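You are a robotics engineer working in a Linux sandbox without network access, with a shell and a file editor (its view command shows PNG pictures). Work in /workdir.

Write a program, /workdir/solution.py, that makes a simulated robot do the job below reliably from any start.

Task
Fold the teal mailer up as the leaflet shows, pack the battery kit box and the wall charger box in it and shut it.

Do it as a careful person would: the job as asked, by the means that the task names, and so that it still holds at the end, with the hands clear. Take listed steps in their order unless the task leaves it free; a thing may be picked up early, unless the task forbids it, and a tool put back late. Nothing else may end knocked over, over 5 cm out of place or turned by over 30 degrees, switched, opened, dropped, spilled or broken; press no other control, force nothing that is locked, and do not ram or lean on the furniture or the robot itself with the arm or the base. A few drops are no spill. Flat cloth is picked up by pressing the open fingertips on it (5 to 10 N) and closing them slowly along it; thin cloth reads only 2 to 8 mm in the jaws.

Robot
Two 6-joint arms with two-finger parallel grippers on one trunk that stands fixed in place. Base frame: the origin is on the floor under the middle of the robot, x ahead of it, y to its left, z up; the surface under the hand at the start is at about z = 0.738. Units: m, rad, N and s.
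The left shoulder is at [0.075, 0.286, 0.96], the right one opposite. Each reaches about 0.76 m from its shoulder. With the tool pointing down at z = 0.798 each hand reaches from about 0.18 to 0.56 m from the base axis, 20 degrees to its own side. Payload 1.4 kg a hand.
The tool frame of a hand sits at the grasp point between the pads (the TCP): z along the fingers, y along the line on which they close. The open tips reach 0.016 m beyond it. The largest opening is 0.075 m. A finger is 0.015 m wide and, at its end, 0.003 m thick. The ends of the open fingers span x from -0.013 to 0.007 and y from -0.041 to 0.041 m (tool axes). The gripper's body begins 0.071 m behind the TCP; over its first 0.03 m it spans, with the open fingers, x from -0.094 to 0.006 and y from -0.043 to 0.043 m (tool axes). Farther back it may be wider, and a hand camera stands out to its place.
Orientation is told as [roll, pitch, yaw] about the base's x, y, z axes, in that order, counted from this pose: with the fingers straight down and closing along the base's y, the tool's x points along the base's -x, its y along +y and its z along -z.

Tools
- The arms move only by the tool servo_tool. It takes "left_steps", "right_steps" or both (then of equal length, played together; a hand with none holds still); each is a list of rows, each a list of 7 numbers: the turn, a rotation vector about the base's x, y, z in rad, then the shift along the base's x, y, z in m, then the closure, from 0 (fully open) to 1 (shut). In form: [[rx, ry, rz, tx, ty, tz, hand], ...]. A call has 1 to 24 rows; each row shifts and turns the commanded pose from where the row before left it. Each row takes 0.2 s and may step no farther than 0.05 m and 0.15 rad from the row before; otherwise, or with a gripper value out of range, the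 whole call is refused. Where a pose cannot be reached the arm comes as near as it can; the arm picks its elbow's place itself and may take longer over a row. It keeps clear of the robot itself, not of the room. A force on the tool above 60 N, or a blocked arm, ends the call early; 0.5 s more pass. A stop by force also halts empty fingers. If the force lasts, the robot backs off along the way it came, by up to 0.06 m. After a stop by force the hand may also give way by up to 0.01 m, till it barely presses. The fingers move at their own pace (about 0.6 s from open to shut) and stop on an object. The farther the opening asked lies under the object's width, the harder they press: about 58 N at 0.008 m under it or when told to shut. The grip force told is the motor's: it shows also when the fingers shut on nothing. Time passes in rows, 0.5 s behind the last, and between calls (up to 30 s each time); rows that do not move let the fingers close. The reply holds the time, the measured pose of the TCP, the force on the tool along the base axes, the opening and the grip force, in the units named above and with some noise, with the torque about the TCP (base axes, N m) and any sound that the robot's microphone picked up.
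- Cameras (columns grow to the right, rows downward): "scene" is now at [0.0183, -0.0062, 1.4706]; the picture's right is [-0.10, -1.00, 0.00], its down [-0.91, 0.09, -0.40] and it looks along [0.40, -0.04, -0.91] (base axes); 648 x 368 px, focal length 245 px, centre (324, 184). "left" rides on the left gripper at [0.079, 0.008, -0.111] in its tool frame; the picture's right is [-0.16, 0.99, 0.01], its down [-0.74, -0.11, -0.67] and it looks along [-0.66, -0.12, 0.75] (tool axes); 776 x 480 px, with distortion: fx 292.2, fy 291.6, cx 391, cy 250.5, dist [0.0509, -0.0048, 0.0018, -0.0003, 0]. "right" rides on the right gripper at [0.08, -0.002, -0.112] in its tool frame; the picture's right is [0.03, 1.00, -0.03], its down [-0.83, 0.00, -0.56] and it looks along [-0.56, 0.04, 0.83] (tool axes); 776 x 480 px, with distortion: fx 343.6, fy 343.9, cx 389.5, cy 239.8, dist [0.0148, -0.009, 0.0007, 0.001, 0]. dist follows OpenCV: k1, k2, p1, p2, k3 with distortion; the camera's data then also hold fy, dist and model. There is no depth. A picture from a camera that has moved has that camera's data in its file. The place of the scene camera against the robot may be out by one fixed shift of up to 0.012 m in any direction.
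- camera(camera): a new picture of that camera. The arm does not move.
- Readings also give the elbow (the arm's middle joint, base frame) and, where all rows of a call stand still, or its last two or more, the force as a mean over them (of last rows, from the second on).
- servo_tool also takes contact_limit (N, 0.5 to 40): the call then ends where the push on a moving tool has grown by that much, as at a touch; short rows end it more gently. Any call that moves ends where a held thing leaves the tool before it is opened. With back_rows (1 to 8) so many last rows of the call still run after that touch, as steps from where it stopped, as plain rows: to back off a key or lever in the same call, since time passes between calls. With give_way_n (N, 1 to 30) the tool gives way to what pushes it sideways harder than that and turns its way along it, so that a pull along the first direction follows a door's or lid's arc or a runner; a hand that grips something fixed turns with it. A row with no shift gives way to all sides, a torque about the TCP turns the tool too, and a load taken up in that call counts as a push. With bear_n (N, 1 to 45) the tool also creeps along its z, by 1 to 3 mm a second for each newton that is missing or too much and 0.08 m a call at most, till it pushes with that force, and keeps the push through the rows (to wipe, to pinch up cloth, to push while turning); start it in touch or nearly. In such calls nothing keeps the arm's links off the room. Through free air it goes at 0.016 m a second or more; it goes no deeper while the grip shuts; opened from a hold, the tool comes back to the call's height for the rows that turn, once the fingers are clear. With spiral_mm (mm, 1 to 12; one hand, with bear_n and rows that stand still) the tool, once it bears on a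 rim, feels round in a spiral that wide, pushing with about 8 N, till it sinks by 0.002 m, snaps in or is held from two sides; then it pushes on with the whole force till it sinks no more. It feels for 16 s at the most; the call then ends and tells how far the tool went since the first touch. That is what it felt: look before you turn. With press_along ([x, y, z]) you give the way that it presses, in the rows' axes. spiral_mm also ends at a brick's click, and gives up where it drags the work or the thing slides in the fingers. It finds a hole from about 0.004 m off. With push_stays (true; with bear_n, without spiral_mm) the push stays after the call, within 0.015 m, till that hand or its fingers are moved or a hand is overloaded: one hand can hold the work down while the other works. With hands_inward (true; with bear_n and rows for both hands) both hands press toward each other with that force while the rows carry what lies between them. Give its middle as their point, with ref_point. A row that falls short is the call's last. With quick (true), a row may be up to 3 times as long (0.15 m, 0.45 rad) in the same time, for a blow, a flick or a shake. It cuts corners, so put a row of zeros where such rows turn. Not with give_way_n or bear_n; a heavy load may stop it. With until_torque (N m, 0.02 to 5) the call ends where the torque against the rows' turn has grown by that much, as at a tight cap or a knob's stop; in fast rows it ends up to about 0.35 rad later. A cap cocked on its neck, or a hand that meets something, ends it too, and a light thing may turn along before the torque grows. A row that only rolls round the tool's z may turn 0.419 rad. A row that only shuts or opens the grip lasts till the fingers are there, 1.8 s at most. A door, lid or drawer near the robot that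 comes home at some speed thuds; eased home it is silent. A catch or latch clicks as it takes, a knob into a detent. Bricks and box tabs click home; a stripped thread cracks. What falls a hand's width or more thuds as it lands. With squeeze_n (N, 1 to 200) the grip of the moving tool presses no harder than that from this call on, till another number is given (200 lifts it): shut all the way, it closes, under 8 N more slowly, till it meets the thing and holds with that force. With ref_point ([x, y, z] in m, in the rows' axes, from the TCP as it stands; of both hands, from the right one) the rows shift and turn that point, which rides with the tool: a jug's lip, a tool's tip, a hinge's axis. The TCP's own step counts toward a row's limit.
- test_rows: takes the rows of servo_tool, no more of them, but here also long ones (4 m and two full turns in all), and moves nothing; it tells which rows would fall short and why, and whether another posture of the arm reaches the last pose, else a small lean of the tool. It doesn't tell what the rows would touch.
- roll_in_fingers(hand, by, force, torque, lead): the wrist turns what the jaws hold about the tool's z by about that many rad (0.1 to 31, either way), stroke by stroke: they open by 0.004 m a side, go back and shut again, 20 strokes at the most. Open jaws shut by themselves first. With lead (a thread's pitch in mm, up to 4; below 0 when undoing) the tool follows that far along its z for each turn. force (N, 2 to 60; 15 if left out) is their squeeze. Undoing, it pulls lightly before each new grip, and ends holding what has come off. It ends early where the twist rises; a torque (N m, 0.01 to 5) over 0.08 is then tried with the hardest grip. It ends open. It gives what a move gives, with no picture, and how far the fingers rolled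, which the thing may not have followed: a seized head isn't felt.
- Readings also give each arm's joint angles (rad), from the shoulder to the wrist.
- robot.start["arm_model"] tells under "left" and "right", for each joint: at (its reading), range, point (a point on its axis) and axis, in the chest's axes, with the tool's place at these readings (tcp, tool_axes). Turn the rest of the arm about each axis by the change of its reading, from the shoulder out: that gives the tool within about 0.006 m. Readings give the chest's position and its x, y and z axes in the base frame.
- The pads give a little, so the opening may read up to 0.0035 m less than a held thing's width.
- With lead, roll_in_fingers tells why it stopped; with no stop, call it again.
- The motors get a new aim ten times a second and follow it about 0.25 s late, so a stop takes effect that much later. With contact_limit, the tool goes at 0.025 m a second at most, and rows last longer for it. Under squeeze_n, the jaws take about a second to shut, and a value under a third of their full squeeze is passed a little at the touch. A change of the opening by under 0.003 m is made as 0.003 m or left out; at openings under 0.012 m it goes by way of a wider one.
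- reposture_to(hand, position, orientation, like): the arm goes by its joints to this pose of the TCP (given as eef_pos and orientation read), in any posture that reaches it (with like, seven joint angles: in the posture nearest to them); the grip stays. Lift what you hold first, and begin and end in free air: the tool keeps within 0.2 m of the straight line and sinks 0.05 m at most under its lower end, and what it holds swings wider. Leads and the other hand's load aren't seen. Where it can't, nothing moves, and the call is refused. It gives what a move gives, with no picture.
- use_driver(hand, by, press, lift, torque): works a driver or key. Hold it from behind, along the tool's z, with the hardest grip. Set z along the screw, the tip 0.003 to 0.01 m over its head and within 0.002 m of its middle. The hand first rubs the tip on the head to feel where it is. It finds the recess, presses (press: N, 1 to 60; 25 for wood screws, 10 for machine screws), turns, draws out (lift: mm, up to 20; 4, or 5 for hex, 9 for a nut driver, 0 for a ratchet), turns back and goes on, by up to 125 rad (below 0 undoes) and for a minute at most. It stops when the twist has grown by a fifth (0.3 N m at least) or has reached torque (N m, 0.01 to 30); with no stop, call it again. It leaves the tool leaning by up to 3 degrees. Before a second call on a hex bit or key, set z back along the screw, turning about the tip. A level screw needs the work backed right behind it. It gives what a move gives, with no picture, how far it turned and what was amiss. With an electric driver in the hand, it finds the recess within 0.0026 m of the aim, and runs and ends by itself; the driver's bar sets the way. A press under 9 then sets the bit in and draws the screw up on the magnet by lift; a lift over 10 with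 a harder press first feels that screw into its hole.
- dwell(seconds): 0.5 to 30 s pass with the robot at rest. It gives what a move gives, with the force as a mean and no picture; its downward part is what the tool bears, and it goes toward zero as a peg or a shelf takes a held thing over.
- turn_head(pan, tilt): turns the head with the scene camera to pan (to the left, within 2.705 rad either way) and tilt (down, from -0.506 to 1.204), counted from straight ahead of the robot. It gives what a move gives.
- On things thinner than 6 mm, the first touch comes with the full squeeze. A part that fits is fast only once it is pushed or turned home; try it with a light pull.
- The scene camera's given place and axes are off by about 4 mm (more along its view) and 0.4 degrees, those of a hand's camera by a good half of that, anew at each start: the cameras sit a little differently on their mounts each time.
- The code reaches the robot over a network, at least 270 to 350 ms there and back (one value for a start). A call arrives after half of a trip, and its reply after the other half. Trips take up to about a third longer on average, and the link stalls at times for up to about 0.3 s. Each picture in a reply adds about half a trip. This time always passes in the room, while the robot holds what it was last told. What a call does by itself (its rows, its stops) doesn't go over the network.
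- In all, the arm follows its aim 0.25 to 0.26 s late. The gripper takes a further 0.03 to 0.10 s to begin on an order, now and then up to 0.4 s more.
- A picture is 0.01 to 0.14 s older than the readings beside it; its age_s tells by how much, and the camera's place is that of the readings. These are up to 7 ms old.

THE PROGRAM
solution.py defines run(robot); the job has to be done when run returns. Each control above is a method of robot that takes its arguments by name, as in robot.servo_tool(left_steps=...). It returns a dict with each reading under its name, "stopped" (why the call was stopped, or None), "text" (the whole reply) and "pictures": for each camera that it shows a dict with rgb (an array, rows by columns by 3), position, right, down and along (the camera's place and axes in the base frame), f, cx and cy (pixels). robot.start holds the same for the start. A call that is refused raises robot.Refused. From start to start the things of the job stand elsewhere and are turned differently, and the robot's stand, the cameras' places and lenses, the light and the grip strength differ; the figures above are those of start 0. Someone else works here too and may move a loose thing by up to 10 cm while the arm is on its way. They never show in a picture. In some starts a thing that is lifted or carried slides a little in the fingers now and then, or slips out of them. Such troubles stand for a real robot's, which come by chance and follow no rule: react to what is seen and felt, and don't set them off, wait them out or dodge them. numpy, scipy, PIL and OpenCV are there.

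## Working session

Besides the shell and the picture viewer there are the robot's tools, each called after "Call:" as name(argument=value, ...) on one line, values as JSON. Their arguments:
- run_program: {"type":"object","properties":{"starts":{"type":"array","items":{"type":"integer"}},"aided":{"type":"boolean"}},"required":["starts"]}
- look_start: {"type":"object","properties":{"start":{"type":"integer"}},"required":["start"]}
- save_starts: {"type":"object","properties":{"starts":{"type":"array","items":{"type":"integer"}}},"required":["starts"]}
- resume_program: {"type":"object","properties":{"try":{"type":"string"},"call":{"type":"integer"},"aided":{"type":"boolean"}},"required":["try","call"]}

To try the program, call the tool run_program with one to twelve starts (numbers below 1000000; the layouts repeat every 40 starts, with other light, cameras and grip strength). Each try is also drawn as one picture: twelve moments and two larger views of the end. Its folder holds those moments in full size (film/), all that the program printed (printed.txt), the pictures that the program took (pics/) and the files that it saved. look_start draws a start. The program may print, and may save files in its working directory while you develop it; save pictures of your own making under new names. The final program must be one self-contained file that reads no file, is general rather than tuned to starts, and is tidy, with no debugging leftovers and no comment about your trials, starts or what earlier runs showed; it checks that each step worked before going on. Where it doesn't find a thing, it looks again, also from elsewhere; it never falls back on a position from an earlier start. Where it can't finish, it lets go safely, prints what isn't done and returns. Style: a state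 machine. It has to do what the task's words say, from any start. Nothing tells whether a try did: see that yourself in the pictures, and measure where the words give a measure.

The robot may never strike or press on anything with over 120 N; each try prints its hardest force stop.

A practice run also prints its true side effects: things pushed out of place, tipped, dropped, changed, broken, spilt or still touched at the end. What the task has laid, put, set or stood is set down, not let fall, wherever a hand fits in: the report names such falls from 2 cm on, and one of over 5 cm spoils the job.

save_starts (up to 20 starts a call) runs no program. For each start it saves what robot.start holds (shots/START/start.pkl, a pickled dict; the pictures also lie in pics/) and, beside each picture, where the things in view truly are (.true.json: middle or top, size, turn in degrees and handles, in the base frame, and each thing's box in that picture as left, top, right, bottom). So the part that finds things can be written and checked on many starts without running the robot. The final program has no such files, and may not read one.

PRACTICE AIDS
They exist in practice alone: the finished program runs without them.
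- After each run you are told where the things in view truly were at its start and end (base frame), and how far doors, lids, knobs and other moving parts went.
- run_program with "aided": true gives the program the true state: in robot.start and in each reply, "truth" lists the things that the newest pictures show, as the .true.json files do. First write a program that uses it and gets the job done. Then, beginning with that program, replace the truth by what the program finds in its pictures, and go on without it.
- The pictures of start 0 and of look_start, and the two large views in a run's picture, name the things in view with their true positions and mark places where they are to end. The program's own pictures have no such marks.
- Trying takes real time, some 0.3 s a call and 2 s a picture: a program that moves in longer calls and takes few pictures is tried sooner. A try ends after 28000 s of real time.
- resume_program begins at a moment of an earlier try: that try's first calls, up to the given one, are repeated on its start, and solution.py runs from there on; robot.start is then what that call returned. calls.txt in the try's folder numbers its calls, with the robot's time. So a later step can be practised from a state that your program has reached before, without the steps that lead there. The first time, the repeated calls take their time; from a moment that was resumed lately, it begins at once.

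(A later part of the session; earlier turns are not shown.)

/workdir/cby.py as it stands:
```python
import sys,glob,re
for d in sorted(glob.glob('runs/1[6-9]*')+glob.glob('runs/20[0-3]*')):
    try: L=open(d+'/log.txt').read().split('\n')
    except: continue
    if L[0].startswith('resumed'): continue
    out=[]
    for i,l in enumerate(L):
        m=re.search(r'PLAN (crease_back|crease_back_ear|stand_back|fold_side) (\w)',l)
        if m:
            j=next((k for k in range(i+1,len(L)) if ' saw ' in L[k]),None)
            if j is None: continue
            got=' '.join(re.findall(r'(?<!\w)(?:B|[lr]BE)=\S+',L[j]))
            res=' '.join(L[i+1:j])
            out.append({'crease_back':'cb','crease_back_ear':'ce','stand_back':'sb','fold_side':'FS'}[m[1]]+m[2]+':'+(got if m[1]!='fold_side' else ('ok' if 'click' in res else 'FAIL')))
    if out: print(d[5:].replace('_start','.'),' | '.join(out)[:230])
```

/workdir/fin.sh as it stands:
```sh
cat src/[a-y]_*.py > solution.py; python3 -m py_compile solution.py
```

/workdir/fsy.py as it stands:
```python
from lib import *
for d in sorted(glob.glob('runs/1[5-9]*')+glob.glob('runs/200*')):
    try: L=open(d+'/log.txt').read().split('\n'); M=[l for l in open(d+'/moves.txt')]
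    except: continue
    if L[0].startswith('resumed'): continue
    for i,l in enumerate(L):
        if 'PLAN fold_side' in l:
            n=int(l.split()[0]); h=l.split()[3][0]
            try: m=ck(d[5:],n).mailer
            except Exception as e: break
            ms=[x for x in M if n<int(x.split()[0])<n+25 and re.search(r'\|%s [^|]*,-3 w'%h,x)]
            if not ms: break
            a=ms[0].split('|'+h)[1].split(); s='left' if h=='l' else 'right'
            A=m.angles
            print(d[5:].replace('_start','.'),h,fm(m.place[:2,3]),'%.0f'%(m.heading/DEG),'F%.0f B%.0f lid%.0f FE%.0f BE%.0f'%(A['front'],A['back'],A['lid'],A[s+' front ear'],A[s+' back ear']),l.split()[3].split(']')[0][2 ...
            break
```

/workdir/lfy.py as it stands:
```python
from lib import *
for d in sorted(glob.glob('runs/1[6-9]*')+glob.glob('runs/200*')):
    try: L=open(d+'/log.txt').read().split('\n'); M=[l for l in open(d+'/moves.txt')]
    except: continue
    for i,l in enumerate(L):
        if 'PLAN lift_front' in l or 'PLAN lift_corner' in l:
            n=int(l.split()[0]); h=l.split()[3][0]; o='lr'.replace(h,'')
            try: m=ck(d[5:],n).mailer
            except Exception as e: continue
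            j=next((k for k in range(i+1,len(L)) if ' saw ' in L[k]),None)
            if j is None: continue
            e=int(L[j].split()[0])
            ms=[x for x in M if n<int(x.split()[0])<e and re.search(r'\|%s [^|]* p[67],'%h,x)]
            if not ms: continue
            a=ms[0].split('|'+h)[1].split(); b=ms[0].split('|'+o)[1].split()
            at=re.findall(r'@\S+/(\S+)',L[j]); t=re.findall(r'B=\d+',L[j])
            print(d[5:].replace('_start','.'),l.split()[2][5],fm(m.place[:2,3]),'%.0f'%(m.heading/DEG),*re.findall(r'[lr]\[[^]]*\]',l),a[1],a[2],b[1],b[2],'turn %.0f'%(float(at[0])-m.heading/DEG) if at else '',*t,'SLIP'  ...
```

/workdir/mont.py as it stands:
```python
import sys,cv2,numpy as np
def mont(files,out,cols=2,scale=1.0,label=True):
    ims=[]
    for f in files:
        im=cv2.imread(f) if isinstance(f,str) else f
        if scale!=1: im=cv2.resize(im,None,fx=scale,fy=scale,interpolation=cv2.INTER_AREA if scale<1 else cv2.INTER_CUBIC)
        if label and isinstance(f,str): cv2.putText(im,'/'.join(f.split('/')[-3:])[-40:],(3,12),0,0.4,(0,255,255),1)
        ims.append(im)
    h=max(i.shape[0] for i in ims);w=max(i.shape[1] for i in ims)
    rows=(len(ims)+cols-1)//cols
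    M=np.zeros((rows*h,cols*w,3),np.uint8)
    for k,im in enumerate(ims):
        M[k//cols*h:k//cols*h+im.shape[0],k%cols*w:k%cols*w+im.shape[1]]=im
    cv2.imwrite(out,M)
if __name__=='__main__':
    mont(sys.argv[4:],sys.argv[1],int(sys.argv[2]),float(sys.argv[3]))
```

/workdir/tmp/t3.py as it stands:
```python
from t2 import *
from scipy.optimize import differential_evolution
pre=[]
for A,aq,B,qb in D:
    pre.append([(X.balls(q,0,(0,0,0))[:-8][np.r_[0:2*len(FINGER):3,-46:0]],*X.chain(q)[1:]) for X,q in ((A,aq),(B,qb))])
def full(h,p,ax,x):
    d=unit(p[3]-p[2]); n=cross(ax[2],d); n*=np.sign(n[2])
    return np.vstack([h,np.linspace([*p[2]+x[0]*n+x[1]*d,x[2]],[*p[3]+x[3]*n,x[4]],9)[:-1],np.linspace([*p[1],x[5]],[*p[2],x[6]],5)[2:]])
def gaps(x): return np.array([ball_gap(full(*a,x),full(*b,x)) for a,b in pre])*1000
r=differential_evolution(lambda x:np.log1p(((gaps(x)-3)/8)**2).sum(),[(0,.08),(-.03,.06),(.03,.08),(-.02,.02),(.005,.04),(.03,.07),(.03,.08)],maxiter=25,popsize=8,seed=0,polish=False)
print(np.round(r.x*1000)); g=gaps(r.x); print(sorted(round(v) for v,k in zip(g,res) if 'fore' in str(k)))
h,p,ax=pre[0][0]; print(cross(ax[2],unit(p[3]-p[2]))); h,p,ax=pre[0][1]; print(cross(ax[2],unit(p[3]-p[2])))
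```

```bash
cd /workdir; sh fin.sh; for d in runs/207_*; do echo $d $(grep -c . $d/log.txt) $(tail -1 $d/log.txt); grep -h "In state\|Not done" $d/log.txt | sort | uniq -c; done; sed -i "s/glob.glob('runs\/1\[6-9\]\*')+glob.glob('runs\/20\[0-3\]\*')/glob.glob('runs\/'+sys.argv[1]+'*')/" cby.py; python3 cby.py 207
```

```text
runs/207_start139 68 END done 720 real 2073 cpu 160
      1 In state pack: the wall charger box can't be carried to its place
runs/207_start142 62 END done 729 real 2103 cpu 136
runs/207_start155 59 END done 684 real 1975 cpu 136
      1 In state sides: stopped in row 3 (right hand): the force on the tool passed its limit at 60 N (the readings are from after the stop); the commanded pose is now the measured one
runs/207_start157 61 END done 710 real 2044 cpu 150
runs/207_start158 67 END done 754 real 2306 cpu 175
runs/207_start162 54 END done 687 real 1948 cpu 149
runs/207_start167 60 END done 705 real 1891 cpu 132
runs/207_start203 69 END done 813 real 2334 cpu 155
      1 In state front: the finger has slipped off the card
      1 In state pack: the mailer has been moved
runs/207_start205 68 END done 758 real 2251 cpu 153
      1 In state front: the finger has slipped off the card
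runs/207_start207 69 END done 774 real 2106 cpu 139
      1 In state clear: the mailer has been moved
207.139 cbr:B=87 lBE=-20 rBE=-20 | cel:B=70 lBE=87 | cer:B=63 rBE=79 | sbr:B=88 | FSl:ok | FSr:ok
207.142 cbr:B=87 lBE=-13 rBE=-12 | cel:B=64 lBE=87 | cer:B=61 rBE=84 | sbl:B=86 | FSl:ok | FSr:ok
207.155 cbr:B=89 lBE=-15 rBE=-13 | cel:B=66 lBE=82 | cer:B=63 rBE=83 | sbl:B=89 | FSl:FAIL | FSl:ok | FSr:ok
207.157 cbr:B=88 | cel:B=62 lBE=85 | cer:rBE=84 | sbl:B=85 | FSl:ok | FSr:ok
207.158 cbl:B=84 | cel:B=62 lBE=87 | cer:rBE=86 | sbl:B=84 | FSl:ok | FSr:ok
207.162 cbr:B=87 lBE=-11 rBE=-1(-11) | cel:B=64 lBE=85 | cer:B=63 rBE=84 | sbl:B=88 | FSl:ok | FSr:ok
207.167 cbr:B=86 lBE=-11 rBE=-0(-11) | cel:B=63 lBE=83 | cer:rBE=78 | sbr:B=87 | FSl:ok | FSr:ok
207.203 cbr:B=81 | cbr: | cel:B=62 lBE=85 | cer:B=72 rBE=20(17) | cer:B=63 rBE=85 | sbr:B=83 | FSl:ok | FSr:ok
207.205 cbr:B=82 | cel:B=62 lBE=85 | cer:B=73 rBE=15 | cer:B=63 rBE=82 | sbr:B=83 | FSl:ok | FSr:ok
207.207 cbr:B=85 lBE=-13 rBE=-1(-14) | cel:B=68 lBE=89 rBE=-4(-14) | cer:rBE=18(14) | cer:B=63 rBE=86 | sbr:B=87 | FSl:ok | FSr:ok
```

```bash
cd /workdir; uptime; ls -ld --time-style=full-iso start0 final_v1.py final_v2.py final_v3.py fsx.py fsy.py lfy.py t3.py cby.py solution.py | awk '{print $6,substr($7,1,8),$9}'; for b in 200 201 204 205 206 207; do echo batch $b: $(ls -l --time-style=+%d.%H:%M runs/${b}_*/solution.py | awk '{print $6}' | sort | head -1) to $(ls -l --time-style=+%d.%H:%M runs/${b}_*/film.png | awk '{print $6}' | sort | tail -1); done; cat src/[a-y]_*.py | cmp - solution.py && echo clean; diff final_v3.py solution.py | grep -c '^[<>]'; grep -n "open(\|pickle\|truth\|glob" solution.py
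```

```text
 09:54:23 up 15:14,  0 users,  load average: 0.00, 0.07, 0.36
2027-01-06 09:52:50 cby.py
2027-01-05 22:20:45 final_v1.py
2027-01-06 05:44:05 final_v2.py
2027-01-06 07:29:58 final_v3.py
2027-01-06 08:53:41 fsx.py
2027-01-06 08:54:53 fsy.py
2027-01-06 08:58:34 lfy.py
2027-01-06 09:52:50 solution.py
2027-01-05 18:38:58 start0
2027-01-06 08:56:42 t3.py
batch 200: 05.21:37 to 01.00:00
batch 201: 05.22:21 to 01.00:00
batch 204: 06.05:44 to 01.00:00
batch 205: 06.06:34 to 01.00:00
batch 206: 06.07:30 to 01.00:00
batch 207: 06.09:09 to 01.00:00
clean
65
```

```bash
cd /workdir && python3 mont.py tmp/m.png 4 0.6 $(for d in runs/207_*; do ls $d/film/11_*.png; done)
```

```text
(no output)
```

View /workdir/tmp/m.png

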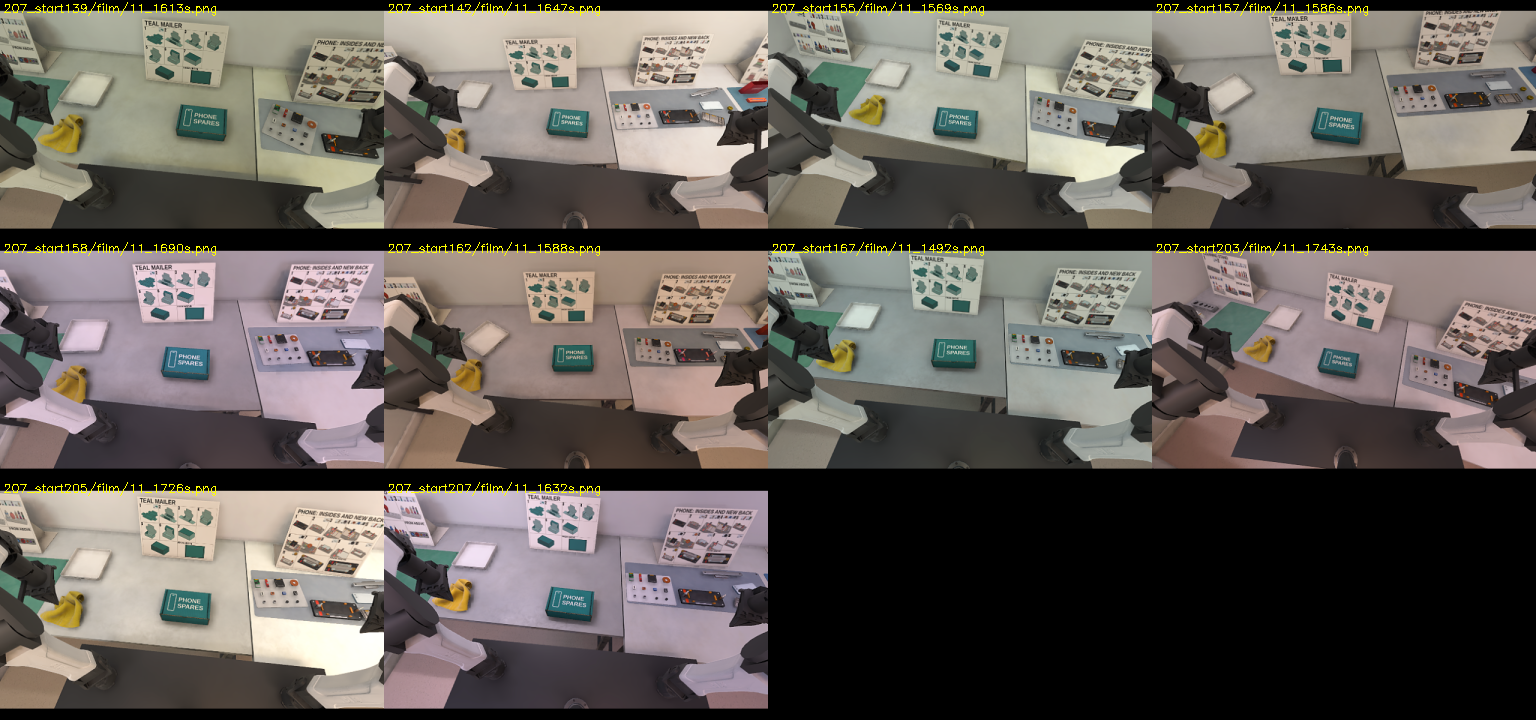

